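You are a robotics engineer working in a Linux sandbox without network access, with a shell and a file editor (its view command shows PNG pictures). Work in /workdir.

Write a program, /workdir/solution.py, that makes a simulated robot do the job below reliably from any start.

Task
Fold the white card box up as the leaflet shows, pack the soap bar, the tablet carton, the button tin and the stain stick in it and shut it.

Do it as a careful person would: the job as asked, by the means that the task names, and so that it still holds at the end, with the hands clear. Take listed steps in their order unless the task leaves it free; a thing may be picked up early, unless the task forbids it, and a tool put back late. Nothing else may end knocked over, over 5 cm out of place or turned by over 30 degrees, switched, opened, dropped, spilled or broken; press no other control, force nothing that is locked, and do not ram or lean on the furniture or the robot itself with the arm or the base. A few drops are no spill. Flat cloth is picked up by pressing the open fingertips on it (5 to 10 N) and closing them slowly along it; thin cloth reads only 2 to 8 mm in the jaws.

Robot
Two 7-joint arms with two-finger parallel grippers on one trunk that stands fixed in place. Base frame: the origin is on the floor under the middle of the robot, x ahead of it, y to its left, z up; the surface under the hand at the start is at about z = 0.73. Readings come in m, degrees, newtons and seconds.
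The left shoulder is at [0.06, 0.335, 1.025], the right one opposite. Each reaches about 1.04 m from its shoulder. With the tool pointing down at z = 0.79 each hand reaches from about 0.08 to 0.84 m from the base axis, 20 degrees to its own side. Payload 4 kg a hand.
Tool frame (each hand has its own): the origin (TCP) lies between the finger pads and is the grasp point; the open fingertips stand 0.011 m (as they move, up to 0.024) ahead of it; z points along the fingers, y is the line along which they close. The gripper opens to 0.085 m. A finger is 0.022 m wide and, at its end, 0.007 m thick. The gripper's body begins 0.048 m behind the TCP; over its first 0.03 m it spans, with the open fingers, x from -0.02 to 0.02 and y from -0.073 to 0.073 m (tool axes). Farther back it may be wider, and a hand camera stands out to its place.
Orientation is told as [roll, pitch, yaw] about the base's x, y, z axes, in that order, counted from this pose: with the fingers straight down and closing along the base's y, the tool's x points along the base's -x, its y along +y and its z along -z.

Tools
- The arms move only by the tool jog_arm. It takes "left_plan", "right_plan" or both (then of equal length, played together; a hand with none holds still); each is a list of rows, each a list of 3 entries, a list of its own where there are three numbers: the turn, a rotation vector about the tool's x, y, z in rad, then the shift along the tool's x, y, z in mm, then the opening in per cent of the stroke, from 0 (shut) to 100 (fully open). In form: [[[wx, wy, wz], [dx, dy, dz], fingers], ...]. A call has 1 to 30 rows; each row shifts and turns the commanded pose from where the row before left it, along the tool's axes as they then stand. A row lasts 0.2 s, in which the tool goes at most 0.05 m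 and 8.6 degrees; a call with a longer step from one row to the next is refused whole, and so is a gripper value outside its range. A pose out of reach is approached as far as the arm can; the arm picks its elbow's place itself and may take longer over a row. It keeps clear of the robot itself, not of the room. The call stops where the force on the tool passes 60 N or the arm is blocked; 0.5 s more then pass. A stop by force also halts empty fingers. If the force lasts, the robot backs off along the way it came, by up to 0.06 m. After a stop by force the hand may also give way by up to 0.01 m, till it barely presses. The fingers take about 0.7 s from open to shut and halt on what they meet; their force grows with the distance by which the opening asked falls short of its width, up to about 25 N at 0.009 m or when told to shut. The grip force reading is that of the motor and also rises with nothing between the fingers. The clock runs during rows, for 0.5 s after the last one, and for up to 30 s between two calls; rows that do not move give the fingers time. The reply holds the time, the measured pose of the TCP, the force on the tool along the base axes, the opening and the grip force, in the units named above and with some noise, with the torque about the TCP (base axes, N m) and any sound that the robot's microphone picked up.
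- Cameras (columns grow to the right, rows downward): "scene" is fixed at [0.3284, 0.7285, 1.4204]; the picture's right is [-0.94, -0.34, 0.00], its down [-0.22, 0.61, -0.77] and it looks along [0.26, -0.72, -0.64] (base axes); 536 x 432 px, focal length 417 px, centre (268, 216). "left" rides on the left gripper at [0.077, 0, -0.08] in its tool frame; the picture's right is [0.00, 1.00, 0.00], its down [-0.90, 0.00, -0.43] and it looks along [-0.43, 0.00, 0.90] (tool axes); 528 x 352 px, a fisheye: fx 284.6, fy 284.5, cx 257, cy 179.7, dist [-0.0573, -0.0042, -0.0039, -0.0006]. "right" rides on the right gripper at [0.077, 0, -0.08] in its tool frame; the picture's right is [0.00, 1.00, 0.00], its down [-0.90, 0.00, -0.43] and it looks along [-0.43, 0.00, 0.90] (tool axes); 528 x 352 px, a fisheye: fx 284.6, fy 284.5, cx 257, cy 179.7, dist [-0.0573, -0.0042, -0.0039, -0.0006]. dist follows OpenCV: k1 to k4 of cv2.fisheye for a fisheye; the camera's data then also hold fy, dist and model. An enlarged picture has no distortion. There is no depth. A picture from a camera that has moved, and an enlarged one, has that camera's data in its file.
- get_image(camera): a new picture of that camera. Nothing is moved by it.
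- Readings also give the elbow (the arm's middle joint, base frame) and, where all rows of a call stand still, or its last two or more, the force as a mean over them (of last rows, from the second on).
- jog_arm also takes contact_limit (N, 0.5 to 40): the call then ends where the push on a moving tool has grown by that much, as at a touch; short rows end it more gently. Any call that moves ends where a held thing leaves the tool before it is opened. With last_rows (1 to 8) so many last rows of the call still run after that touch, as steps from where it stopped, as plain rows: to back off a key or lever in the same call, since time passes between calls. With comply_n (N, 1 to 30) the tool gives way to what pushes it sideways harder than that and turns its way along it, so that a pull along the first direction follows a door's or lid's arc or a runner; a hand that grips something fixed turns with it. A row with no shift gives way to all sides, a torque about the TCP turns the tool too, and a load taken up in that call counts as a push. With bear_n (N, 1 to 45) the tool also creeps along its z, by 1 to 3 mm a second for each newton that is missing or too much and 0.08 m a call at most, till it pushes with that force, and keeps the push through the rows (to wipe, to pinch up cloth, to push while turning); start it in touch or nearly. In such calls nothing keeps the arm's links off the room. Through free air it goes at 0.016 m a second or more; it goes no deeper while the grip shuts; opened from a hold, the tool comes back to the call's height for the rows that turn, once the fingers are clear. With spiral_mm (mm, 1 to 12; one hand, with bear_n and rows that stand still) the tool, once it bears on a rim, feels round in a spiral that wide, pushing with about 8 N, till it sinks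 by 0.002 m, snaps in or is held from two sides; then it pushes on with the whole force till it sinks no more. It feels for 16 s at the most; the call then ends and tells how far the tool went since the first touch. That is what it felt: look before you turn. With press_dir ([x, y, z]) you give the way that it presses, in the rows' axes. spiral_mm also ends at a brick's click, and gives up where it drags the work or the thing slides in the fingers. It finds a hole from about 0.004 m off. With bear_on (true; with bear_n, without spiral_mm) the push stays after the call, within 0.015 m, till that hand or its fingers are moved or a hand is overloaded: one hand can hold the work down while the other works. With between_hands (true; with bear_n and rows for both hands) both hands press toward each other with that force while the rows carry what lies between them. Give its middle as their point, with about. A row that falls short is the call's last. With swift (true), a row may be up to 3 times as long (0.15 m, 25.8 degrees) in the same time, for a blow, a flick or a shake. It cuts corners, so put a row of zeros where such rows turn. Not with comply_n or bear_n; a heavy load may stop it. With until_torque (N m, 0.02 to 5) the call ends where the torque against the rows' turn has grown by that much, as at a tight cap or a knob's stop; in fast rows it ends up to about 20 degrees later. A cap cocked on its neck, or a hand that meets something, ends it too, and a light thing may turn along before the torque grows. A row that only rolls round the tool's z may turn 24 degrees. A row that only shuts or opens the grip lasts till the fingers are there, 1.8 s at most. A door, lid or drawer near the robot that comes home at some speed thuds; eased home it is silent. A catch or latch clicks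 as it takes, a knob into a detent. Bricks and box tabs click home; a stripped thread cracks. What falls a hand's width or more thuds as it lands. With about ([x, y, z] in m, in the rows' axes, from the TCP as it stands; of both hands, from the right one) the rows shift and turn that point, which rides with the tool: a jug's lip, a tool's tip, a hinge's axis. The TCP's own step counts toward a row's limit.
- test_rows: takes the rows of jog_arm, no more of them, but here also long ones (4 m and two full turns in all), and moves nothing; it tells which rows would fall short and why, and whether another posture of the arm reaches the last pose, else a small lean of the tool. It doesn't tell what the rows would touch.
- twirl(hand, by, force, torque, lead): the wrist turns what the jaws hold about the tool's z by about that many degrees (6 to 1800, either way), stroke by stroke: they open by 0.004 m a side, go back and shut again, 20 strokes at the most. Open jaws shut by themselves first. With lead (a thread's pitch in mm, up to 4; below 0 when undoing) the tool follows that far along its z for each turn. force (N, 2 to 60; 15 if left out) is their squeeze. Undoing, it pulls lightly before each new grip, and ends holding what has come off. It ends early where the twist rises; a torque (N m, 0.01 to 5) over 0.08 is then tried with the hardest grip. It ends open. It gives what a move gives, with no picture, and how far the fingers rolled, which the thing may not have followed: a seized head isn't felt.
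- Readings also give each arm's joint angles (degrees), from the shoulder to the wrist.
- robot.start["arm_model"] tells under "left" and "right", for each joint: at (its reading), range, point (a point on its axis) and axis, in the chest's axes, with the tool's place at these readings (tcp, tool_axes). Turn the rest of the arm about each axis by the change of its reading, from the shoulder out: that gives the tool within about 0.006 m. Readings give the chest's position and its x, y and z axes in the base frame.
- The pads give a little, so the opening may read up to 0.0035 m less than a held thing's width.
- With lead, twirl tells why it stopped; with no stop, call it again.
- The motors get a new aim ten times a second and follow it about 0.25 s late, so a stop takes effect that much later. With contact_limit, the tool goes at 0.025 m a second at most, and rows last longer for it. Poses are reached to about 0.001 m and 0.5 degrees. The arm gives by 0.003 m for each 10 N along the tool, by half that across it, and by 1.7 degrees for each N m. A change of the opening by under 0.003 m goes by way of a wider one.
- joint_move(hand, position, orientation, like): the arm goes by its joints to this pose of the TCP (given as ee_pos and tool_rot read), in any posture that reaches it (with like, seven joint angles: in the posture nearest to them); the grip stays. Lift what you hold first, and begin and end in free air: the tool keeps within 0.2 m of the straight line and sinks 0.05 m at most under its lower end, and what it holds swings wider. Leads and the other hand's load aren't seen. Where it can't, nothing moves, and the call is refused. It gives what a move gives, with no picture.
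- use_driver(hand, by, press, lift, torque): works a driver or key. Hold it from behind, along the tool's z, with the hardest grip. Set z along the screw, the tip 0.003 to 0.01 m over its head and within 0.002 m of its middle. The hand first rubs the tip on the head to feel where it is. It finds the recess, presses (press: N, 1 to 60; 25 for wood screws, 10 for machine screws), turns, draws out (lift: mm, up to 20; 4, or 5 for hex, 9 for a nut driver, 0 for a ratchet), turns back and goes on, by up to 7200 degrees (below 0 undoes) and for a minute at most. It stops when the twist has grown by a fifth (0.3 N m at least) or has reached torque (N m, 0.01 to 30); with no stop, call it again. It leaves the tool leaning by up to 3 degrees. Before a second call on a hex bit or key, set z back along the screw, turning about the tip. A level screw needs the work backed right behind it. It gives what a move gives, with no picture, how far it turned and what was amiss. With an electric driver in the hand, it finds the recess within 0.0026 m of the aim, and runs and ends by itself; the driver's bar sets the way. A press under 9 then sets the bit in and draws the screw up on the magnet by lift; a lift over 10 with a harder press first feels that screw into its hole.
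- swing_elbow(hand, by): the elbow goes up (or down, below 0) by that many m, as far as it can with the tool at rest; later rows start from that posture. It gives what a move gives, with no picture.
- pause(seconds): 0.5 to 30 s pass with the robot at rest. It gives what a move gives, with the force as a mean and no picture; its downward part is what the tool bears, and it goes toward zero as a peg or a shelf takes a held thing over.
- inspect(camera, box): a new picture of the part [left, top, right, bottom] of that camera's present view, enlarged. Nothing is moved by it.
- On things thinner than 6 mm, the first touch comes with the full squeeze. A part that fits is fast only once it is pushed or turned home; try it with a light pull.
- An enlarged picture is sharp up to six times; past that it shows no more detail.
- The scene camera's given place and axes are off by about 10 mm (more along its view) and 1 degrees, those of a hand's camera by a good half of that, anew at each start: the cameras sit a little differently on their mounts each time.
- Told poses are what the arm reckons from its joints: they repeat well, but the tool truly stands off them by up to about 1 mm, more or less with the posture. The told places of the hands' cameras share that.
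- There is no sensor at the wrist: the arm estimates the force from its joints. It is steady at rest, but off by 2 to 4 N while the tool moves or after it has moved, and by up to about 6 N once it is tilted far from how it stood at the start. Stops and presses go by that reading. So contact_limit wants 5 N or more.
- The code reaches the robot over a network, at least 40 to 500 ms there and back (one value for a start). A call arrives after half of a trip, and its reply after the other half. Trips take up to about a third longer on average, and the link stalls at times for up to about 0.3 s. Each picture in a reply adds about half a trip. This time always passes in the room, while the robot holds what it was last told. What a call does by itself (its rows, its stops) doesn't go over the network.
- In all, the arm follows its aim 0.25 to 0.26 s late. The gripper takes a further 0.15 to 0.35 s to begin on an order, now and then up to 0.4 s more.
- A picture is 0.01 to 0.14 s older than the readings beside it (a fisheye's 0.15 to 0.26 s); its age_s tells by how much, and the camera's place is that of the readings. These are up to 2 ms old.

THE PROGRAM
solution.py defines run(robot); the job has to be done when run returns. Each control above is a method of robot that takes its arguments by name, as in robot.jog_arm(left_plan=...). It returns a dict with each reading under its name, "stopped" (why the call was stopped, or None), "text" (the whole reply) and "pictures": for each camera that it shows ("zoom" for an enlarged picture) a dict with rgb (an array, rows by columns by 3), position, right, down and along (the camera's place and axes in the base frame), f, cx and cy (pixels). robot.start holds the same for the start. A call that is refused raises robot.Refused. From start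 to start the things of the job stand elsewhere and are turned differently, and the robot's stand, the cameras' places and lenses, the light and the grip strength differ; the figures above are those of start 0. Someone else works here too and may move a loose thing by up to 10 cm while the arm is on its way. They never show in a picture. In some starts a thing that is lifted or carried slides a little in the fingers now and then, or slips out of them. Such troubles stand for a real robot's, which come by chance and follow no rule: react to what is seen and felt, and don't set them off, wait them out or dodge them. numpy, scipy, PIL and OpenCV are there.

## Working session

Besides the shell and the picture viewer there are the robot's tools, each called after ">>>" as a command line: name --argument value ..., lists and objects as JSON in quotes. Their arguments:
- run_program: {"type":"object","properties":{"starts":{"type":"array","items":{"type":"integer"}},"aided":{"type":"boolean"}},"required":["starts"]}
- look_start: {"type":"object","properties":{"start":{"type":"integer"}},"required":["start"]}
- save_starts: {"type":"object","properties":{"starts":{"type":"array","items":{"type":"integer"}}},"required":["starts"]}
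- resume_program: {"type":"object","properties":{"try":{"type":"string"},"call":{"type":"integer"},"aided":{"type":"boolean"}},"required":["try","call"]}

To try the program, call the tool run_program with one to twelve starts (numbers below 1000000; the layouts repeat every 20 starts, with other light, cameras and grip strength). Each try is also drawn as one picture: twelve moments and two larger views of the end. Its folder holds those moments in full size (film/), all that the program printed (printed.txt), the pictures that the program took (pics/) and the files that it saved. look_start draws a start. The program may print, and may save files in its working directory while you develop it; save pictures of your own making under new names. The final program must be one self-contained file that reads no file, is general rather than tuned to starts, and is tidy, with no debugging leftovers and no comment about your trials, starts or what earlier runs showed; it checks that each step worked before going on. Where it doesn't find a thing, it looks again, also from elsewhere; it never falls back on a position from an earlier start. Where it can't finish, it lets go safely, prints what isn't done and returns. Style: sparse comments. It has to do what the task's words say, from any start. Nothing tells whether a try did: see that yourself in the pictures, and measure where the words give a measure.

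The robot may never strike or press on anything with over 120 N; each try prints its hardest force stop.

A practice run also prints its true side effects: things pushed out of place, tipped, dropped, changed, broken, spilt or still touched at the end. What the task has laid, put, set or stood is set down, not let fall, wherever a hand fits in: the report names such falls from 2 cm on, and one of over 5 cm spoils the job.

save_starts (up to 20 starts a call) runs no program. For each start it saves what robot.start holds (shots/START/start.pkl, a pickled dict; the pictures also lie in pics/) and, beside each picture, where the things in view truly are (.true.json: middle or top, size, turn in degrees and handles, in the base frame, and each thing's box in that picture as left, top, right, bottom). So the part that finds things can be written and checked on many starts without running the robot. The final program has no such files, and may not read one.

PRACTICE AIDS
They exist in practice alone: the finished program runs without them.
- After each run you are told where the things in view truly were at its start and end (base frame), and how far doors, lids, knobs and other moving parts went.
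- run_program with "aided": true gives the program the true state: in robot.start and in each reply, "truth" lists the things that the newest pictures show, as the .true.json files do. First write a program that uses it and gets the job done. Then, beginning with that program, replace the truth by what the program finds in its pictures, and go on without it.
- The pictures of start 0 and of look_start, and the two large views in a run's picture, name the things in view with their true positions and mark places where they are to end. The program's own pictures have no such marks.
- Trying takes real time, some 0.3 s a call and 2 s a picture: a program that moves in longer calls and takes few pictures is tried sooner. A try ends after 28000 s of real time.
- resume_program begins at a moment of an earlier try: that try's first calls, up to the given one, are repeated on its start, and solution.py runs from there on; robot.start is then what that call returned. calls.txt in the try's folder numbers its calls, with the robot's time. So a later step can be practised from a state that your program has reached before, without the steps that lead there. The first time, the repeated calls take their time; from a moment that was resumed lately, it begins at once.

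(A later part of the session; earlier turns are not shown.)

>>> run_program --starts '[320,323,324,327,328,331,334,338]' --aided true

```text
start 320: the program ran to its end; ended at 722 s after 352 calls; force stops 0; side effects: kit soap was dropped, not set down; soap bar was let fall 7 cm into its place; tablet carton was let fall 4 cm into its place; picture: runs/025_start320/film.png
truly, at the start (base frame, m): white card box middle [0.584, 0.061, 0.743], turned 180.0 degrees; soap bar middle [0.636, 0.369, 0.752], turned -42.0 degrees; white card box inside top [0.584, 0.059, 0.745], turned 180.0 degrees; tablet carton middle [0.511, 0.387, 0.752], turned -22.0 degrees; button tin middle [0.503, -0.434, 0.751], turned -148.0 degrees; stain stick middle [0.723, -0.371, 0.752], turned -159.0 degrees; white card box right lid wing middle [0.469, -0.163, 0.743], turned to 0.0 degrees (shut 90.0, open 0.0); white card box right back ear middle [0.46, -0.051, 0.743], turned to 0.0 degrees (shut 90.0, open 0.0); white card box right front ear middle [0.461, 0.174, 0.743], turned to -0.0 degrees (shut 90.0, open 0.0); white card box lid middle [0.582, -0.16, 0.743], turned to 0.0 degrees (shut 90.0, open 0.0); white card box right side middle [0.46, 0.062, 0.743], turned to 0.0 degrees (shut 90.0, open 0.0); white card box back wall middle [0.583, -0.052, 0.743], turned to -0.0 degrees (shut 90.0, open 0.0); white card box front wall middle [0.584, 0.174, 0.743], turned to -0.0 degrees (shut 90.0, open 0.0); white card box wall top middle [0.584, 0.204, 0.743], turned to -0.0 degrees (shut 90.0, open 0.0); white card box lid flap middle [0.581, -0.264, 0.743], turned to 0.0 degrees (shut 90.0, open 0.0); laundry kit board middle [0.583, -0.011, 0.736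], turned -90.0 degrees
truly, at the end (base frame, m): white card box back wall middle [0.547, -0.025, 0.77], turned to 87.7 degrees (shut 90.0, open 0.0); white card box lid middle [0.545, 0.056, 0.796], turned to 92.9 degrees (shut 90.0, open 0.0); white card box right lid wing middle [0.455, 0.057, 0.775], turned to 95.8 degrees (shut 90.0, open 0.0); white card box right side middle [0.449, 0.061, 0.77], turned to 89.8 degrees (shut 90.0, open 0.0); laundry kit board middle [0.583, -0.011, 0.736], turned -90.0 degrees; white card box left lid wing middle [0.636, 0.06, 0.775], turned to 94.8 degrees (shut 90.0, open 0.0); white card box left side middle [0.642, 0.064, 0.77], turned to 89.4 degrees (shut 90.0, open 0.0); white card box wall top middle [0.544, 0.146, 0.797], turned to 84.0 degrees (shut 90.0, open 0.0); white card box inner wall middle [0.544, 0.142, 0.771], turned to 95.2 degrees (shut 90.0, open 0.0); white card box front wall middle [0.544, 0.15, 0.77], turned to 89.5 degrees (shut 90.0, open 0.0); dryer ball middle [0.732, -0.66, 0.756], turned -176.0 degrees; ball holder middle [0.559, -0.73, 0.742], turned -90.0 degrees
truly, parts that move: white card box right lid wing turns from 90 (shut) to 0 (open) degrees: 0 at the start, -0.1 to 163.2 on the way, 95.8 at the end; white card box right back ear turns from 90 (shut) to 0 (open) degrees: 0 at the start, -18.8 to 158.1 on the way, 89.5 at the end; white card box right front ear turns from 90 (shut) to 0 (open) degrees: -0 at the start, -18.8 to 153.6 on the way, 89.6 at the end; white card box lid turns from 90 (shut) to 0 (open) degrees: 0 at the start, -4.1 to 92.9 on the way, 92.9 at the end; white card box right side turns from 90 (shut) to 0 (open) degrees: 0 at the start, 0 to 143.1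 on the way, 89.8 at the end; white card box back wall turns from 90 (shut) to 0 (open) degrees: -0 at the start, -0.2 to 90.5 on the way, 87.7 at the end; white card box front wall turns from 90 (shut) to 0 (open) degrees: -0 at the start, -0 to 90.5 on the way, 89.5 at the end; white card box wall top turns from 90 (shut) to 0 (open) degrees: -0 at the start, -0 to 97.4 on the way, 84 at the end
packing the soap bar: synthetic slip
packing the tablet carton: synthetic slip
packing the button tin: synthetic slip
packing the button tin: a finger came down on something
packing the button tin: a finger came down on something
packing the stain stick: synthetic slip
The box is folded, packed and shut.

start 323: the program ran to its end; ended at 772 s after 382 calls; force stops 0; side effects: none; picture: runs/025_start323/film.png
truly, at the start (base frame, m): white card box middle [0.54, 0.045, 0.743], turned 179.0 degrees; soap bar middle [0.583, 0.329, 0.752], turned -134.0 degrees; white card box inside top [0.54, 0.043, 0.745], turned 179.0 degrees; tablet carton middle [0.488, 0.35, 0.752], turned 160.0 degrees; button tin middle [0.667, -0.292, 0.751], turned 76.0 degrees; stain stick middle [0.424, -0.362, 0.752], turned 97.0 degrees; white card box lid middle [0.537, -0.176, 0.743], turned to 0.0 degrees (shut 90.0, open 0.0); white card box right lid wing middle [0.424, -0.178, 0.743], turned to 0.0 degrees (shut 90.0, open 0.0); white card box back wall middle [0.538, -0.068, 0.743], turned to -0.0 degrees (shut 90.0, open 0.0); white card box lid flap middle [0.536, -0.28, 0.743], turned to 0.0 degrees (shut 90.0, open 0.0); white card box left lid wing middle [0.649, -0.181, 0.743], turned to 0.0 degrees (shut 90.0, open 0.0); white card box right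 back ear middle [0.415, -0.066, 0.743], turned to 0.0 degrees (shut 90.0, open 0.0); laundry kit board middle [0.539, -0.027, 0.736], turned -91.0 degrees; white card box left back ear middle [0.661, -0.069, 0.743], turned to 0.0 degrees (shut 90.0, open 0.0); white card box right front ear middle [0.418, 0.159, 0.743], turned to -0.0 degrees (shut 90.0, open 0.0); white card box wall top middle [0.542, 0.188, 0.743], turned to -0.0 degrees (shut 90.0, open 0.0)
truly, at the end (base frame, m): white card box middle [0.512, 0.051, 0.743], turned -178.0 degrees; soap bar middle [0.549, 0.083, 0.755], turned -88.0 degrees; white card box inside top [0.512, 0.049, 0.745], turned -178.0 degrees; tablet carton middle [0.475, 0.08, 0.755], turned 90.0 degrees; button tin middle [0.473, 0.006, 0.754], turned 92.0 degrees; stain stick middle [0.529, 0.005, 0.755], turned 92.0 degrees; white card box lid flap middle [0.518, -0.143, 0.945], turned to 47.4 degrees (shut 90.0, open 0.0); white card box right lid wing middle [0.426, -0.098, 0.865], turned to 94.9 degrees (shut 90.0, open 0.0); white card box lid middle [0.517, -0.112, 0.852], turned to 18.1 degrees (shut 90.0, open 0.0); white card box left lid wing middle [0.612, -0.093, 0.865], turned to 79.5 degrees (shut 90.0, open 0.0); white card box wall top middle [0.51, 0.135, 0.797], turned to 88.4 degrees (shut 90.0, open 0.0); white card box right side middle [0.416, 0.048, 0.77], turned to 89.9 degrees (shut 90.0, open 0.0); white card box right back ear middle [0.448, -0.033, 0.77], turned to 92.2 degrees (shut 90.0, open 0.0); white card box back wall middle [0.515, -0.055, 0.762], turned to 43.8 degrees (shut 90.0, open 0.0); white card box inner wall middle [0.51, 0.131, 0.771], turned to 90.8 degrees (shut 90.0,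 open 0.0); white card box front wall middle [0.51, 0.138, 0.77], turned to 89.5 degrees (shut 90.0, open 0.0)
truly, parts that move: white card box lid turns from 90 (shut) to 0 (open) degrees: 0 at the start, -3.7 to 39.7 on the way, 18.1 at the end; white card box right lid wing turns from 90 (shut) to 0 (open) degrees: 0 at the start, -0.5 to 161.7 on the way, 94.9 at the end; white card box back wall turns from 90 (shut) to 0 (open) degrees: -0 at the start, -0.2 to 90.5 on the way, 43.8 at the end; white card box lid flap turns from 90 (shut) to 0 (open) degrees: 0 at the start, -1 to 117.8 on the way, 47.4 at the end; white card box left lid wing turns from 90 (shut) to 0 (open) degrees: 0 at the start, 0 to 164.8 on the way, 79.5 at the end; white card box right back ear turns from 90 (shut) to 0 (open) degrees: 0 at the start, -65.2 to 159.8 on the way, 92.2 at the end; white card box left back ear turns from 90 (shut) to 0 (open) degrees: 0 at the start, -63.1 to 155.5 on the way, 90.8 at the end; white card box right front ear turns from 90 (shut) to 0 (open) degrees: -0 at the start, -65.2 to 152.6 on the way, 89.6 at the end
packing the soap bar: stopped in row 8 (left hand): the held thing left the tool; the commanded pose is now the measured one
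packing the tablet carton: synthetic slip
packing the tablet carton: a finger came down on something
packing the tablet carton: it is no longer where it was seen
packing the button tin: synthetic slip
packing the button tin: a finger came down on something
packing the stain stick: synthetic slip
shutting the box: a wing caught on a wall
shutting the box: a wing caught on a wall
shutting the box: a wing caught on a wall
Stopped: shutting the box did not work. Not done: shutting the box.

start 324: the program ran to its end; ended at 559 s after 314 calls; force stops 0; side effects: kit tablets was dropped, not set down; tablet carton was let fall 5 cm into its place; picture: runs/025_start324/film.png
truly, at the start (base frame, m): white card box middle [0.539, 0.039, 0.743], turned 180.0 degrees; soap bar middle [0.562, 0.374, 0.752], turned -28.0 degrees; white card box inside top [0.539, 0.038, 0.745], turned 180.0 degrees; tablet carton middle [0.395, 0.239, 0.752], turned -137.0 degrees; button tin middle [0.666, -0.415, 0.751], turned 5.0 degrees; stain stick middle [0.576, -0.426, 0.752], turned 93.0 degrees; white card box lid flap middle [0.538, -0.286, 0.743], turned to 0.0 degrees (shut 90.0, open 0.0); white card box inner wall middle [0.54, 0.212, 0.743], turned to -0.0 degrees (shut 90.0, open 0.0); white card box wall top middle [0.54, 0.182, 0.743], turned to -0.0 degrees (shut 90.0, open 0.0); white card box front wall middle [0.54, 0.152, 0.743], turned to -0.0 degrees (shut 90.0, open 0.0); white card box lid middle [0.538, -0.182, 0.743], turned to 0.0 degrees (shut 90.0, open 0.0); white card box right front ear middle [0.417, 0.152, 0.743], turned to -0.0 degrees (shut 90.0, open 0.0); white card box right lid wing middle [0.426, -0.185, 0.743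], turned to 0.0 degrees (shut 90.0, open 0.0); white card box left lid wing middle [0.651, -0.186, 0.743], turned to 0.0 degrees (shut 90.0, open 0.0); white card box left front ear middle [0.663, 0.151, 0.743], turned to -0.0 degrees (shut 90.0, open 0.0); white card box right side middle [0.416, 0.04, 0.743], turned to 0.0 degrees (shut 90.0, open 0.0)
truly, at the end (base frame, m): white card box middle [0.505, 0.049, 0.743], turned -179.0 degrees; soap bar middle [0.542, 0.078, 0.755], turned 90.0 degrees; white card box inside top [0.505, 0.047, 0.745], turned -179.0 degrees; tablet carton middle [0.467, 0.174, 0.777], turned -160.0 degrees; button tin middle [0.666, -0.415, 0.751], turned 5.0 degrees; stain stick middle [0.576, -0.426, 0.752], turned 93.0 degrees; white card box wall top middle [0.503, 0.132, 0.797], turned to 83.9 degrees (shut 90.0, open 0.0); white card box front wall middle [0.503, 0.135, 0.77], turned to 89.5 degrees (shut 90.0, open 0.0); white card box inner wall middle [0.503, 0.128, 0.771], turned to 95.3 degrees (shut 90.0, open 0.0); white card box lid flap middle [0.508, -0.222, 0.877], turned to 62.9 degrees (shut 90.0, open 0.0); white card box right side middle [0.408, 0.047, 0.77], turned to 90.0 degrees (shut 90.0, open 0.0); white card box left side middle [0.602, 0.05, 0.77], turned to 88.9 degrees (shut 90.0, open 0.0); white card box lid middle [0.507, -0.153, 0.813], turned to -0.5 degrees (shut 90.0, open 0.0); white card box left lid wing middle [0.597, -0.145, 0.832], turned to 95.8 degrees (shut 90.0, open 0.0); white card box right lid wing middle [0.417, -0.147, 0.832], turned to 96.0 degrees (shut 90.0, open 0.0); dryer ball middle [0.682, -0.661, 0.756], turned -176.0 degrees
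truly, parts that move: white card box lid flap turns from 90 (shut) to 0 (open) degrees: 0 at the start, -1 to 118.1 on the way, 62.9 at the end; white card box inner wall turns from 90 (shut) to 0 (open) degrees: -0 at the start, -0 to 108.5 on the way, 95.3 at the end; white card box wall top turns from 90 (shut) to 0 (open) degrees: -0 at the start, -0 to 97.6 on the way, 83.9 at the end; white card box front wall turns from 90 (shut) to 0 (open) degrees: -0 at the start, -0.3 to 90.5 on the way, 89.5 at the end; white card box lid turns from 90 (shut) to 0 (open) degrees: 0 at the start, -4.3 to 7.4 on the way, -0.5 at the end; white card box right front ear turns from 90 (shut) to 0 (open) degrees: -0 at the start, -61.5 to 150.3 on the way, 89.6 at the end; white card box right lid wing turns from 90 (shut) to 0 (open) degrees: 0 at the start, 0 to 163.3 on the way, 96 at the end; white card box left lid wing turns from 90 (shut) to 0 (open) degrees: 0 at the start, 0 to 163.1 on the way, 95.8 at the end
packing the soap bar: synthetic slip
packing the tablet carton: synthetic slip
packing the tablet carton: it is no longer where it was seen
packing the tablet carton: it is no longer where it was seen
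packing the tablet carton: it is no longer where it was seen
packing the tablet carton: it is not to be seen
packing the tablet carton: it is not to be seen
Stopped: packing the tablet carton did not work. Not done: packing the tablet carton; packing the button tin; packing the stain stick; shutting the box.

start 327: the program ran to its end; ended at 564 s after 309 calls; force stops 0; side effects: none; picture: runs/025_start327/film.png
truly, at the start (base frame, m): white card box middle [0.483, 0.158, 0.743], turned -180.0 degrees; soap bar middle [0.626, 0.427, 0.752], turned -146.0 degrees; white card box inside top [0.483, 0.156, 0.745], turned -180.0 degrees; tablet carton middle [0.348, 0.408, 0.752], turned -39.0 degrees; button tin middle [0.393, -0.351, 0.751], turned -169.0 degrees; stain stick middle [0.478, -0.276, 0.752], turned -141.0 degrees; white card box inner wall middle [0.482, 0.33, 0.743], turned to -0.0 degrees (shut 90.0, open 0.0); white card box wall top middle [0.482, 0.301, 0.743], turned to -0.0 degrees (shut 90.0, open 0.0); white card box front wall middle [0.482, 0.271, 0.743], turned to -0.0 degrees (shut 90.0, open 0.0); white card box lid flap middle [0.485, -0.167, 0.743], turned to 0.0 degrees (shut 90.0, open 0.0); white card box left front ear middle [0.605, 0.271, 0.743], turned to -0.0 degrees (shut 90.0, open 0.0); white card box lid middle [0.484, -0.063, 0.743], turned to 0.0 degrees (shut 90.0, open 0.0); white card box left lid wing middle [0.597, -0.066, 0.743], turned to 0.0 degrees (shut 90.0, open 0.0); white card box right front ear middle [0.359, 0.27, 0.743], turned to -0.0 degrees (shut 90.0, open 0.0); white card box right lid wing middle [0.372, -0.068, 0.743], turned to 0.0 degrees (shut 90.0, open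 0.0); white card box left side middle [0.606, 0.159, 0.743], turned to 0.0 degrees (shut 90.0, open 0.0)
truly, at the end (base frame, m): white card box middle [0.508, 0.181, 0.743], turned 177.0 degrees; soap bar middle [0.57, 0.224, 0.779], turned 91.0 degrees; white card box inside top [0.508, 0.179, 0.745], turned 177.0 degrees; tablet carton middle [0.348, 0.408, 0.752], turned -39.0 degrees; button tin middle [0.394, -0.351, 0.751], turned -169.0 degrees; stain stick middle [0.478, -0.276, 0.752], turned -141.0 degrees; white card box wall top middle [0.513, 0.264, 0.797], turned to 87.2 degrees (shut 90.0, open 0.0); white card box front wall middle [0.513, 0.268, 0.77], turned to 89.5 degrees (shut 90.0, open 0.0); white card box inner wall middle [0.512, 0.26, 0.771], turned to 92.1 degrees (shut 90.0, open 0.0); white card box lid flap middle [0.492, -0.098, 0.863], turned to 63.0 degrees (shut 90.0, open 0.0); white card box right side middle [0.411, 0.186, 0.77], turned to 90.0 degrees (shut 90.0, open 0.0); white card box left side middle [0.604, 0.175, 0.77], turned to 91.1 degrees (shut 90.0, open 0.0); white card box lid middle [0.496, -0.025, 0.805], turned to -1.4 degrees (shut 90.0, open 0.0); white card box left lid wing middle [0.585, -0.024, 0.825], turned to 98.0 degrees (shut 90.0, open 0.0); white card box right lid wing middle [0.406, -0.014, 0.825], turned to 93.4 degrees (shut 90.0, open 0.0); dryer ball middle [0.632, -0.561, 0.756], turned -176.0 degrees
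truly, parts that move: white card box inner wall turns from 90 (shut) to 0 (open) degrees: -0 at the start, -0 to 108.6 on the way, 92.1 at the end; white card box wall top turns from 90 (shut) to 0 (open) degrees: -0 at the start, -0 to 97.7 on the way, 87.2 at the end; white card box front wall turns from 90 (shut) to 0 (open) degrees: -0 at the start, -0 to 90.5 on the way, 89.5 at the end; white card box lid flap turns from 90 (shut) to 0 (open) degrees: 0 at the start, -1.5 to 118 on the way, 63 at the end; white card box left front ear turns from 90 (shut) to 0 (open) degrees: -0 at the start, -63.3 to 151.5 on the way, 89.6 at the end; white card box lid turns from 90 (shut) to 0 (open) degrees: 0 at the start, -3.9 to 7.5 on the way, -1.4 at the end; white card box left lid wing turns from 90 (shut) to 0 (open) degrees: 0 at the start, 0 to 167.7 on the way, 98 at the end; white card box right front ear turns from 90 (shut) to 0 (open) degrees: -0 at the start, -68.2 to 149.3 on the way, 89.6 at the end
packing the soap bar: synthetic slip
packing the soap bar: a finger came down on something
packing the soap bar: it is not to be seen
packing the soap bar: it is not to be seen
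packing the soap bar: it is not to be seen
packing the soap bar: it is not to be seen
Stopped: packing the soap bar did not work. Not done: packing the soap bar; packing the tablet carton; packing the button tin; packing the stain stick; shutting the box.

start 328: the program ran to its end; ended at 796 s after 344 calls; force stops 0; side effects: kit buttons was dropped, not set down; button tin was let fall 22 cm into its place; picture: runs/025_start328/film.png
truly, at the start (base frame, m): white card box middle [0.549, 0.092, 0.743], turned -180.0 degrees; soap bar middle [0.671, 0.344, 0.752], turned 125.0 degrees; white card box inside top [0.549, 0.09, 0.745], turned -180.0 degrees; tablet carton middle [0.483, 0.407, 0.752], turned 136.0 degrees; button tin middle [0.603, -0.387, 0.751], turned 148.0 degrees; stain stick middle [0.421, -0.303, 0.752], turned 146.0 degrees; white card box wall top middle [0.549, 0.235, 0.743], turned to -0.0 degrees (shut 90.0, open 0.0); white card box front wall middle [0.549, 0.205, 0.743], turned to -0.0 degrees (shut 90.0, open 0.0); white card box inner wall middle [0.549, 0.264, 0.743], turned to -0.0 degrees (shut 90.0, open 0.0); white card box right front ear middle [0.426, 0.204, 0.743], turned to -0.0 degrees (shut 90.0, open 0.0); white card box right side middle [0.426, 0.092, 0.743], turned to 0.0 degrees (shut 90.0, open 0.0); white card box left front ear middle [0.672, 0.205, 0.743], turned to -0.0 degrees (shut 90.0, open 0.0); white card box right lid wing middle [0.436, -0.133, 0.743], turned to 0.0 degrees (shut 90.0, open 0.0); white card box right back ear middle [0.426, -0.021, 0.743], turned to 0.0 degrees (shut 90.0, open 0.0); laundry kit board middle [0.549, 0.02, 0.736], turned -90.0 degrees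; white card box left side middle [0.672, 0.092, 0.743], turned to 0.0 degrees (shut 90.0, open 0.0)
truly, at the end (base frame, m): white card box back wall middle [0.532, 0.038, 0.77], turned to 87.7 degrees (shut 90.0, open 0.0); white card box lid middle [0.534, 0.119, 0.796], turned to 92.7 degrees (shut 90.0, open 0.0); laundry kit board middle [0.549, 0.02, 0.736], turned -90.0 degrees; white card box right side middle [0.438, 0.129, 0.77], turned to 89.9 degrees (shut 90.0, open 0.0); white card box left lid wing middle [0.624, 0.119, 0.775], turned to 97.0 degrees (shut 90.0, open 0.0); white card box left side middle [0.631, 0.123, 0.77], turned to 89.4 degrees (shut 90.0, open 0.0); white card box wall top middle [0.537, 0.209, 0.797], turned to 88.4 degrees (shut 90.0, open 0.0); white card box inner wall middle [0.537, 0.205, 0.771], turned to 90.8 degrees (shut 90.0, open 0.0); white card box front wall middle [0.537, 0.213, 0.77], turned to 89.5 degrees (shut 90.0, open 0.0); dryer ball middle [0.682, -0.61, 0.756], turned -176.0 degrees; laundry kit leaflet middle [0.869, -0.059, 0.863], turned -85.0 degrees; ball holder middle [0.509, -0.68, 0.742], turned -90.0 degrees
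truly, parts that move: white card box wall top turns from 90 (shut) to 0 (open) degrees: -0 at the start, -0 to 97.8 on the way, 88.4 at the end; white card box front wall turns from 90 (shut) to 0 (open) degrees: -0 at the start, -0 to 90.5 on the way, 89.5 at the end; white card box inner wall turns from 90 (shut) to 0 (open) degrees: -0 at the start, -0 to 110 on the way, 90.8 at the end; white card box right front ear turns from 90 (shut) to 0 (open) degrees: -0 at the start, -59.7 to 153.7 on the way, 89.6 at the end; white card box right side turns from 90 (shut) to 0 (open) degrees: 0 at the start, 0 to 155.2 on the way, 89.9 at the end; white card box left front ear turns from 90 (shut) to 0 (open) degrees: -0 at the start, -33.4 to 152.2 on the way, 89.6 at the end; white card box right lid wing turns from 90 (shut) to 0 (open) degrees: 0 at the start, 0 to 172 on the way, 102.6 at the end; white card box right back ear turns from 90 (shut) to 0 (open) degrees: 0 at the start, -59.6 to 157.2 on the way, 89.5 at the end
packing the soap bar: synthetic slip
packing the tablet carton: synthetic slip
packing the button tin: synthetic slip
packing the stain stick: synthetic slip
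The box is folded, packed and shut.

start 331: the program ran to its end; ended at 655 s after 328 calls; force stops 0; side effects: kit tablets was dropped, not set down; tablet carton was let fall 6 cm into its place; picture: runs/025_start331/film.png
truly, at the start (base frame, m): white card box middle [0.582, 0.125, 0.743], turned 180.0 degrees; soap bar middle [0.719, 0.397, 0.752], turned 85.0 degrees; white card box inside top [0.582, 0.124, 0.745], turned 180.0 degrees; tablet carton middle [0.447, 0.378, 0.752], turned 36.0 degrees; button tin middle [0.616, -0.318, 0.751], turned 114.0 degrees; stain stick middle [0.528, -0.343, 0.752], turned 5.0 degrees; white card box right front ear middle [0.459, 0.238, 0.743], turned to -0.0 degrees (shut 90.0, open 0.0); white card box wall top middle [0.582, 0.269, 0.743], turned to -0.0 degrees (shut 90.0, open 0.0); white card box inner wall middle [0.582, 0.298, 0.743], turned to -0.0 degrees (shut 90.0, open 0.0); white card box lid flap middle [0.581, -0.199, 0.743], turned to 0.0 degrees (shut 90.0, open 0.0); white card box front wall middle [0.582, 0.239, 0.743], turned to -0.0 degrees (shut 90.0, open 0.0); white card box right lid wing middle [0.468, -0.099, 0.743], turned to 0.0 degrees (shut 90.0, open 0.0); white card box lid middle [0.581, -0.096, 0.743], turned to 0.0 degrees (shut 90.0, open 0.0); white card box right side middle [0.458, 0.126, 0.743], turned to 0.0 degrees (shut 90.0, open 0.0); white card box left lid wing middle [0.694, -0.1, 0.743], turned to 0.0 degrees (shut 90.0, open 0.0); white card box right back ear middle [0.458, 0.013, 0.743], turned to 0.0 degrees (shut 90.0, open 0.0)
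truly, at the end (base frame, m): white card box back wall middle [0.555, 0.044, 0.77], turned to 87.6 degrees (shut 90.0, open 0.0); white card box lid middle [0.553, 0.125, 0.796], turned to 92.5 degrees (shut 90.0, open 0.0); white card box right lid wing middle [0.463, 0.126, 0.776], turned to 95.7 degrees (shut 90.0, open 0.0); white card box right side middle [0.457, 0.13, 0.77], turned to 89.7 degrees (shut 90.0, open 0.0); laundry kit board middle [0.582, 0.054, 0.736], turned -90.0 degrees; white card box left lid wing middle [0.644, 0.13, 0.776], turned to 93.6 degrees (shut 90.0, open 0.0); white card box left side middle [0.65, 0.134, 0.77], turned to 89.7 degrees (shut 90.0, open 0.0); white card box wall top middle [0.552, 0.215, 0.797], turned to 86.0 degrees (shut 90.0, open 0.0); white card box inner wall middle [0.552, 0.211, 0.771], turned to 93.2 degrees (shut 90.0, open 0.0); white card box front wall middle [0.552, 0.219, 0.77], turned to 89.5 degrees (shut 90.0, open 0.0); dryer ball middle [0.732, -0.561, 0.756], turned -176.0 degrees; ball holder middle [0.559, -0.63, 0.742], turned -90.0 degrees; laundry kit leaflet middle [0.883, 0.047, 0.863], turned -90.0 degrees
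truly, parts that move: white card box right front ear turns from 90 (shut) to 0 (open) degrees: -0 at the start, -55 to 153.8 on the way, 89.6 at the end; white card box wall top turns from 90 (shut) to 0 (open) degrees: -0 at the start, -0 to 97.7 on the way, 86 at the end; white card box inner wall turns from 90 (shut) to 0 (open) degrees: -0 at the start, -0 to 109.4 on the way, 93.2 at the end; white card box lid flap turns from 90 (shut) to 0 (open) degrees: 0 at the start, -1 to 117.8 on the way, 87.3 at the end; white card box front wall turns from 90 (shut) to 0 (open) degrees: -0 at the start, -0 to 90.5 on the way, 89.5 at the end; white card box right lid wing turns from 90 (shut) to 0 (open) degrees: 0 at the start, 0 to 163.8 on the way, 95.7 at the end; white card box lid turns from 90 (shut) to 0 (open) degrees: 0 at the start, -3.9 to 92.5 on the way, 92.5 at the end; white card box right side turns from 90 (shut) to 0 (open) degrees: 0 at the start, 0 to 153.9 on the way, 89.7 at the end
packing the soap bar: synthetic slip
packing the tablet carton: synthetic slip
packing the button tin: synthetic slip
packing the stain stick: synthetic slip
The box is folded, packed and shut.

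start 334: the program ran to its end; ended at 668 s after 331 calls; force stops 0; side effects: none; picture: runs/025_start334/film.png
truly, at the start (base frame, m): white card box middle [0.494, 0.179, 0.743], turned -180.0 degrees; soap bar middle [0.644, 0.399, 0.752], turned 102.0 degrees; white card box inside top [0.494, 0.177, 0.745], turned -180.0 degrees; tablet carton middle [0.353, 0.379, 0.752], turned -118.0 degrees; button tin middle [0.541, -0.209, 0.751], turned 105.0 degrees; stain stick middle [0.554, -0.318, 0.752], turned 159.0 degrees; white card box inner wall middle [0.493, 0.352, 0.743], turned to -0.0 degrees (shut 90.0, open 0.0); white card box wall top middle [0.493, 0.322, 0.743], turned to -0.0 degrees (shut 90.0, open 0.0); white card box lid flap middle [0.495, -0.146, 0.743], turned to 0.0 degrees (shut 90.0, open 0.0); white card box front wall middle [0.493, 0.292, 0.743], turned to -0.0 degrees (shut 90.0, open 0.0); white card box lid middle [0.494, -0.042, 0.743], turned to 0.0 degrees (shut 90.0, open 0.0); white card box right lid wing middle [0.382, -0.046, 0.743], turned to 0.0 degrees (shut 90.0, open 0.0); white card box right front ear middle [0.37, 0.291, 0.743], turned to -0.0 degrees (shut 90.0, open 0.0); white card box left front ear middle [0.616, 0.292, 0.743], turned to -0.0 degrees (shut 90.0, open 0.0); white card box left lid wing middle [0.607, -0.045, 0.743], turned to 0.0 degrees (shut 90.0, open 0.0); white card box back wall middle [0.494, 0.066, 0.743], turned to -0.0 degrees (shut 90.0, open 0.0)
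truly, at the end (base frame, m): white card box back wall middle [0.483, 0.104, 0.77], turned to 87.6 degrees (shut 90.0, open 0.0); white card box lid middle [0.482, 0.185, 0.796], turned to 92.7 degrees (shut 90.0, open 0.0); white card box right lid wing middle [0.391, 0.186, 0.775], turned to 95.2 degrees (shut 90.0, open 0.0); laundry kit board middle [0.494, 0.107, 0.736], turned -90.0 degrees; white card box right side middle [0.385, 0.19, 0.77], turned to 89.9 degrees (shut 90.0, open 0.0); white card box left lid wing middle [0.571, 0.19, 0.775], turned to 96.0 degrees (shut 90.0, open 0.0); white card box left side middle [0.578, 0.194, 0.77], turned to 89.8 degrees (shut 90.0, open 0.0); white card box wall top middle [0.48, 0.276, 0.797], turned to 88.5 degrees (shut 90.0, open 0.0); white card box inner wall middle [0.48, 0.272, 0.771], turned to 90.7 degrees (shut 90.0, open 0.0); white card box front wall middle [0.48, 0.279, 0.77], turned to 89.5 degrees (shut 90.0, open 0.0); dryer ball middle [0.632, -0.561, 0.756], turned -176.0 degrees; laundry kit leaflet middle [0.824, 0.063, 0.863], turned -83.0 degrees
truly, parts that move: white card box inner wall turns from 90 (shut) to 0 (open) degrees: -0 at the start, -0 to 108.9 on the way, 90.7 at the end; white card box wall top turns from 90 (shut) to 0 (open) degrees: -0 at the start, -0 to 97.8 on the way, 88.5 at the end; white card box lid flap turns from 90 (shut) to 0 (open) degrees: 0 at the start, -0.9 to 117.8 on the way, 87 at the end; white card box front wall turns from 90 (shut) to 0 (open) degrees: -0 at the start, -0 to 90.5 on the way, 89.5 at the end; white card box lid turns from 90 (shut) to 0 (open) degrees: 0 at the start, -3.9 to 92.7 on the way, 92.7 at the end; white card box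 right lid wing turns from 90 (shut) to 0 (open) degrees: 0 at the start, 0 to 162.6 on the way, 95.2 at the end; white card box right front ear turns from 90 (shut) to 0 (open) degrees: -0 at the start, -66.4 to 149.6 on the way, 89.6 at the end; white card box left front ear turns from 90 (shut) to 0 (open) degrees: -0 at the start, -50.2 to 153.1 on the way, 89.6 at the end
packing the soap bar: synthetic slip
packing the tablet carton: synthetic slip
packing the button tin: synthetic slip
packing the stain stick: synthetic slip
The box is folded, packed and shut.

start 338: the program ran to its end; ended at 628 s after 314 calls; force stops 0; side effects: soap bar was let fall 3 cm into its place; picture: runs/025_start338/film.png
truly, at the start (base frame, m): white card box middle [0.393, -0.004, 0.743], turned -179.0 degrees; soap bar middle [0.237, 0.247, 0.752], turned -123.0 degrees; white card box inside top [0.393, -0.005, 0.745], turned -179.0 degrees; tablet carton middle [0.501, 0.266, 0.752], turned -64.0 degrees; button tin middle [0.382, -0.505, 0.751], turned 47.0 degrees; stain stick middle [0.553, -0.412, 0.752], turned -88.0 degrees; white card box left front ear middle [0.514, 0.11, 0.743], turned to -0.0 degrees (shut 90.0, open 0.0); white card box left lid wing middle [0.508, -0.227, 0.743], turned to 0.0 degrees (shut 90.0, open 0.0); white card box lid middle [0.395, -0.225, 0.743], turned to 0.0 degrees (shut 90.0, open 0.0); white card box lid flap middle [0.396, -0.328, 0.743], turned to 0.0 degrees (shut 90.0, open 0.0); white card box wall top middle [0.391, 0.139, 0.743], turned to -0.0 degrees (shut 90.0, open 0.0); white card box front wall middle [0.391, 0.11, 0.743], turned to -0.0 degrees (shut 90.0, open 0.0); white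 card box inner wall middle [0.391, 0.169, 0.743], turned to -0.0 degrees (shut 90.0, open 0.0); white card box left side middle [0.516, -0.002, 0.743], turned to 0.0 degrees (shut 90.0, open 0.0); laundry kit leaflet middle [0.72, 0.006, 0.863], turned -80.0 degrees; white card box left back ear middle [0.517, -0.115, 0.743], turned to 0.0 degrees (shut 90.0, open 0.0)
truly, at the end (base frame, m): white card box middle [0.417, 0.004, 0.743], turned -179.0 degrees; soap bar middle [0.388, 0.047, 0.779], turned -94.0 degrees; white card box inside top [0.417, 0.003, 0.745], turned -179.0 degrees; tablet carton middle [0.501, 0.266, 0.752], turned -64.0 degrees; button tin middle [0.383, -0.505, 0.751], turned 47.0 degrees; stain stick middle [0.554, -0.412, 0.752], turned -88.0 degrees; white card box wall top middle [0.416, 0.088, 0.797], turned to 87.1 degrees (shut 90.0, open 0.0); white card box front wall middle [0.416, 0.091, 0.77], turned to 89.5 degrees (shut 90.0, open 0.0); white card box inner wall middle [0.416, 0.084, 0.771], turned to 92.1 degrees (shut 90.0, open 0.0); white card box lid flap middle [0.421, -0.265, 0.878], turned to 64.1 degrees (shut 90.0, open 0.0); white card box right side middle [0.321, 0.003, 0.77], turned to 90.0 degrees (shut 90.0, open 0.0); white card box left side middle [0.514, 0.006, 0.77], turned to 90.0 degrees (shut 90.0, open 0.0); white card box lid middle [0.42, -0.197, 0.814], turned to -0.4 degrees (shut 90.0, open 0.0); dryer ball middle [0.532, -0.711, 0.756], turned -176.0 degrees; white card box left lid wing middle [0.509, -0.188, 0.833], turned to 98.1 degrees (shut 90.0, open 0.0); white card box right lid wing middle [0.331, -0.191, 0.833], turned to 96.8 degrees (shut 90.0, open 0.0)
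truly, parts that move: white card box left front ear turns from 90 (shut) to 0 (open) degrees: -0 at the start, -67.9 to 150.6 on the way, 89.6 at the end; white card box left lid wing turns from 90 (shut) to 0 (open) degrees: 0 at the start, 0 to 167 on the way, 98.1 at the end; white card box lid turns from 90 (shut) to 0 (open) degrees: 0 at the start, -4 to 7.3 on the way, -0.4 at the end; white card box lid flap turns from 90 (shut) to 0 (open) degrees: 0 at the start, -1 to 117.9 on the way, 64.1 at the end; white card box wall top turns from 90 (shut) to 0 (open) degrees: -0 at the start, -0 to 97.6 on the way, 87.1 at the end; white card box front wall turns from 90 (shut) to 0 (open) degrees: -0 at the start, -0 to 90.5 on the way, 89.5 at the end; white card box inner wall turns from 90 (shut) to 0 (open) degrees: -0 at the start, -0 to 110.2 on the way, 92.1 at the end; white card box left side turns from 90 (shut) to 0 (open) degrees: 0 at the start, 0 to 157.8 on the way, 90 at the end
packing the soap bar: synthetic slip
packing the soap bar: it is not to be seen
packing the soap bar: it is not to be seen
packing the soap bar: it is not to be seen
packing the soap bar: it is not to be seen
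packing the soap bar: it is not to be seen
Stopped: packing the soap bar did not work. Not done: packing the soap bar; packing the tablet carton; packing the button tin; packing the stain stick; shutting the box.
```

```bash
cd /workdir; for s in 320 323 324 327 328 331 338; do echo "== $s"; sed -n '/STEP packing the soap/,$p' runs/025_start$s/log.txt | grep -E 'SLIP|TRUE|PRINT|STEP|look' | sed -e 's/wt=.*//' -e "s/\[0\.0[0-9]*, 0\.0[0-9]*, 0\.0[0-9]*\]//" -e "s/'foot_top_z'//" -e 's/; the commanded.*//' | awk '!/look/ || ($5<0.8)' | uniq | cut -c1-130; done
```

```text
== 320
STEP packing the soap bar #188
SLIP soap bar [36.0 30.0 77.0] yaw 270
PRINT packing the soap bar: synthetic slip
     TRUE [36.1 32.0 12.5] yaw -90  {'tilt': 0, : [0.745, 0.765]} True
     TRUE [35.9 30.0 12.5] yaw 89  {'tilt': 0, : [0.745, 0.765]} True
STEP packing the tablet carton #212
SLIP tablet carton [-35.2 57.8 77.0] yaw 97
PRINT packing the tablet carton: synthetic slip
     TRUE [-26.9 47.2 34.5] yaw -90  {'tilt': 46, : [0.745, 0.809]} True
     TRUE [-37.3 31.5 12.5] yaw -88  {'tilt': 0, : [0.745, 0.765]} True
STEP packing the button tin #237
SLIP button tin [-43.3 -141.2 240.0] yaw -283
PRINT packing the button tin: synthetic slip
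     TRUE [-41.7 -106.3 19.5] yaw 21  {'tilt': 16, : [0.745, 0.778]} True
PRINT packing the button tin: a finger came down on something
     TRUE [-41.6 -118.0 11.5] yaw 13  {'tilt': 0, : [0.745, 0.763]} True
PRINT packing the button tin: a finger came down on something
     TRUE [-42.8 -130.9 11.5] yaw 14  {'tilt': 1, : [0.745, 0.764]} True
     TRUE [-41.0 -41.0 11.5] yaw 90  {'tilt': 0, : [0.745, 0.763]} True
STEP packing the stain stick #290
SLIP stain stick [53.6 -146.6 240.0] yaw -108
PRINT packing the stain stick: synthetic slip
     TRUE [50.9 -145.9 12.5] yaw 73  {'tilt': 0, : [0.745, 0.765]} True
     TRUE [13.6 -47.4 12.5] yaw 90  {'tilt': 0, : [0.745, 0.765]} True
STEP shutting the box #321
PRINT The box is folded, packed and shut.
== 323
STEP packing the soap bar #186
PRINT packing the soap bar: stopped in row 8 (left hand): the held thing left the tool
     TRUE [73.1 227.6 10.1] yaw 56  {'tilt': 0, : [0.742, 0.762]} True
     TRUE [36.7 31.2 13.1] yaw 90  {'tilt': 0, : [0.745, 0.765]} True
STEP packing the tablet carton #209
SLIP tablet carton [-28.5 117.3 77.0] yaw 113
PRINT packing the tablet carton: synthetic slip
     TRUE [-34.4 124.2 34.1] yaw -67  {'tilt': 52, : [0.742, 0.809]} True
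PRINT packing the tablet carton: a finger came down on something
     TRUE [-31.1 126.7 33.1] yaw -69  {'tilt': 49, : [0.742, 0.808]} True
PRINT packing the tablet carton: it is no longer where it was seen
     TRUE [-31.0 126.2 33.1] yaw -69  {'tilt': 49, : [0.742, 0.808]} True
     TRUE [-36.6 29.6 13.1] yaw 88  {'tilt': 0, : [0.745, 0.765]} True
STEP packing the button tin #263
SLIP button tin [55.2 -198.0 240.0] yaw -278
PRINT packing the button tin: synthetic slip
     TRUE [54.5 -182.3 13.1] yaw 60  {'tilt': 1, : [0.746, 0.765]} True
PRINT packing the button tin: a finger came down on something
     TRUE [55.0 -181.6 12.1] yaw 59  {'tilt': 0, : [0.745, 0.763]} True
     TRUE [-40.9 -42.8 12.1] yaw -90  {'tilt': 0, : [0.745, 0.763]} True
STEP packing the stain stick #304
SLIP stain stick [-8.4 -115.6 240.0] yaw -269
PRINT packing the stain stick: synthetic slip
     TRUE [-7.8 -117.9 13.1] yaw -89  {'tilt': 0, : [0.745, 0.765]} True
     TRUE [15.0 -46.4 13.1] yaw -90  {'tilt': 0, : [0.745, 0.765]} True
STEP shutting the box #333
PRINT shutting the box: a wing caught on a wall
PRINT Stopped: shutting the box did not work. Not done: shutting the box.
== 324
STEP packing the soap bar #191
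SLIP soap bar [40.5 79.1 77.0] yaw 100
PRINT packing the soap bar: synthetic slip
     TRUE [39.8 9.4 13.4] yaw 88  {'tilt': 180, : [0.745, 0.765]} True
     TRUE [37.2 27.5 13.4] yaw 89  {'tilt': 180, : [0.745, 0.765]} True
STEP packing the tablet carton #215
SLIP tablet carton [-73.5 103.6 77.0] yaw 253
PRINT packing the tablet carton: synthetic slip
     TRUE [-60.6 129.7 35.4] yaw 79  {'tilt': 90, : [0.742, 0.812]} True
PRINT packing the tablet carton: it is no longer where it was seen
     TRUE [-60.9 129.4 35.4] yaw 79  {'tilt': 90, : [0.742, 0.812]} True
PRINT packing the tablet carton: it is no longer where it was seen
     TRUE [-60.8 129.5 35.4] yaw 79  {'tilt': 90, : [0.742, 0.812]} True
PRINT packing the tablet carton: it is no longer where it was seen
     TRUE [-36.1 125.0 35.4] yaw 19  {'tilt': 90, : [0.742, 0.812]} True
PRINT packing the tablet carton: it is not to be seen
     TRUE [-36.6 124.8 35.4] yaw 19  {'tilt': 90, : [0.742, 0.812]} True
PRINT packing the tablet carton: it is not to be seen
     TRUE [-36.5 125.1 35.4] yaw 19  {'tilt': 90, : [0.742, 0.812]} True
PRINT Stopped: packing the tablet carton did not work. Not done: packing the tablet carton; packing the button tin; packing the st
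== 327
STEP packing the soap bar #188
SLIP soap bar [58.0 80.3 77.0] yaw 257
PRINT packing the soap bar: synthetic slip
     TRUE [58.4 81.1 66.0] yaw 76  {'tilt': 3, : [0.796, 0.82]} True
PRINT packing the soap bar: a finger came down on something
     TRUE [60.6 44.7 37.0] yaw -86  {'tilt': 90, : [0.745, 0.813]} True
PRINT packing the soap bar: it is not to be seen
     TRUE [60.6 44.6 37.0] yaw -86  {'tilt': 90, : [0.745, 0.813]} True
PRINT packing the soap bar: it is not to be seen
     TRUE [60.9 44.7 37.0] yaw -86  {'tilt': 90, : [0.745, 0.813]} True
PRINT packing the soap bar: it is not to be seen
     TRUE [60.6 44.3 37.0] yaw -86  {'tilt': 90, : [0.745, 0.813]} True
PRINT packing the soap bar: it is not to be seen
     TRUE [60.7 44.7 37.0] yaw -86  {'tilt': 90, : [0.745, 0.813]} True
PRINT Stopped: packing the soap bar did not work. Not done: packing the soap bar; packing the tablet carton; packing the button ti
== 328
STEP packing the soap bar #194
SLIP soap bar [84.6 131.6 77.0] yaw 287
PRINT packing the soap bar: synthetic slip
     TRUE [85.4 133.0 9.7] yaw -77  {'tilt': 0, : [0.742, 0.762]} True
     TRUE [36.6 30.6 12.7] yaw -90  {'tilt': 0, : [0.745, 0.765]} True
STEP packing the tablet carton #219
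SLIP tablet carton [-37.5 72.8 77.0] yaw 278
PRINT packing the tablet carton: synthetic slip
     TRUE [-32.2 13.2 12.7] yaw -86  {'tilt': 180, : [0.745, 0.765]} True
     TRUE [-34.5 26.4 12.7] yaw 89  {'tilt': 180, : [0.745, 0.765]} True
STEP packing the button tin #243
SLIP button tin [-41.0 -42.0 240.0] yaw -270
PRINT packing the button tin: synthetic slip
     TRUE [-41.0 -42.0 11.7] yaw -86  {'tilt': 0, : [0.745, 0.763]} True
     TRUE [-40.9 -44.0 11.7] yaw 89  {'tilt': 0, : [0.745, 0.763]} True
STEP packing the stain stick #271
SLIP stain stick [-61.9 -269.7 240.0] yaw -235
PRINT packing the stain stick: synthetic slip
     TRUE [-79.2 -324.3 9.7] yaw -46  {'tilt': 0, : [0.742, 0.762]} True
     TRUE [12.9 -68.8 12.7] yaw -89  {'tilt': 0, : [0.745, 0.765]} True
     TRUE [14.2 -46.0 12.7] yaw 90  {'tilt': 0, : [0.745, 0.765]} True
STEP shutting the box #313
PRINT The box is folded, packed and shut.
== 331
STEP packing the soap bar #188
SLIP soap bar [68.2 85.7 77.0] yaw 268
PRINT packing the soap bar: synthetic slip
     TRUE [77.2 154.3 9.6] yaw 84  {'tilt': 180, : [0.742, 0.762]} True
     TRUE [36.7 31.2 12.6] yaw 90  {'tilt': 180, : [0.745, 0.765]} True
STEP packing the tablet carton #213
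SLIP tablet carton [-36.5 32.8 77.0] yaw 269
PRINT packing the tablet carton: synthetic slip
     TRUE [-36.0 34.3 12.6] yaw 82  {'tilt': 0, : [0.745, 0.765]} True
     TRUE [-34.4 27.2 12.6] yaw -90  {'tilt': 0, : [0.745, 0.765]} True
STEP packing the button tin #237
SLIP button tin [0.7 -221.7 240.0] yaw -260
PRINT packing the button tin: synthetic slip
     TRUE [-1.9 -222.1 12.6] yaw -58  {'tilt': 1, : [0.745, 0.764]} True
     TRUE [-41.5 -45.8 11.6] yaw -90  {'tilt': 0, : [0.745, 0.763]} True
STEP packing the stain stick #268
SLIP stain stick [-5.4 -217.9 240.0] yaw -124
PRINT packing the stain stick: synthetic slip
     TRUE [-6.0 -218.0 12.6] yaw 51  {'tilt': 0, : [0.745, 0.765]} True
     TRUE [13.9 -46.2 12.6] yaw -90  {'tilt': 0, : [0.745, 0.765]} True
STEP shutting the box #297
PRINT The box is folded, packed and shut.
== 338
STEP packing the soap bar #183
SLIP soap bar [-3.7 69.5 80.8] yaw 231
PRINT packing the soap bar: synthetic slip
     TRUE [-29.2 42.3 37.0] yaw 85  {'tilt': 90, : [0.745, 0.813]} True
PRINT packing the soap bar: it is not to be seen
     TRUE [-29.4 42.2 37.0] yaw 85  {'tilt': 90, : [0.745, 0.813]} True
PRINT packing the soap bar: it is not to be seen
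     TRUE [-29.4 42.3 37.0] yaw 85  {'tilt': 90, : [0.745, 0.813]} True
PRINT packing the soap bar: it is not to be seen
     TRUE [-29.6 42.3 37.0] yaw 85  {'tilt': 90, : [0.745, 0.813]} True
PRINT packing the soap bar: it is not to be seen
     TRUE [-29.3 42.2 37.0] yaw 85  {'tilt': 90, : [0.745, 0.813]} True
PRINT packing the soap bar: it is not to be seen
     TRUE [-29.4 42.1 37.0] yaw 85  {'tilt': 90, : [0.745, 0.813]} True
PRINT Stopped: packing the soap bar did not work. Not done: packing the soap bar; packing the tablet carton; packing the button ti
```

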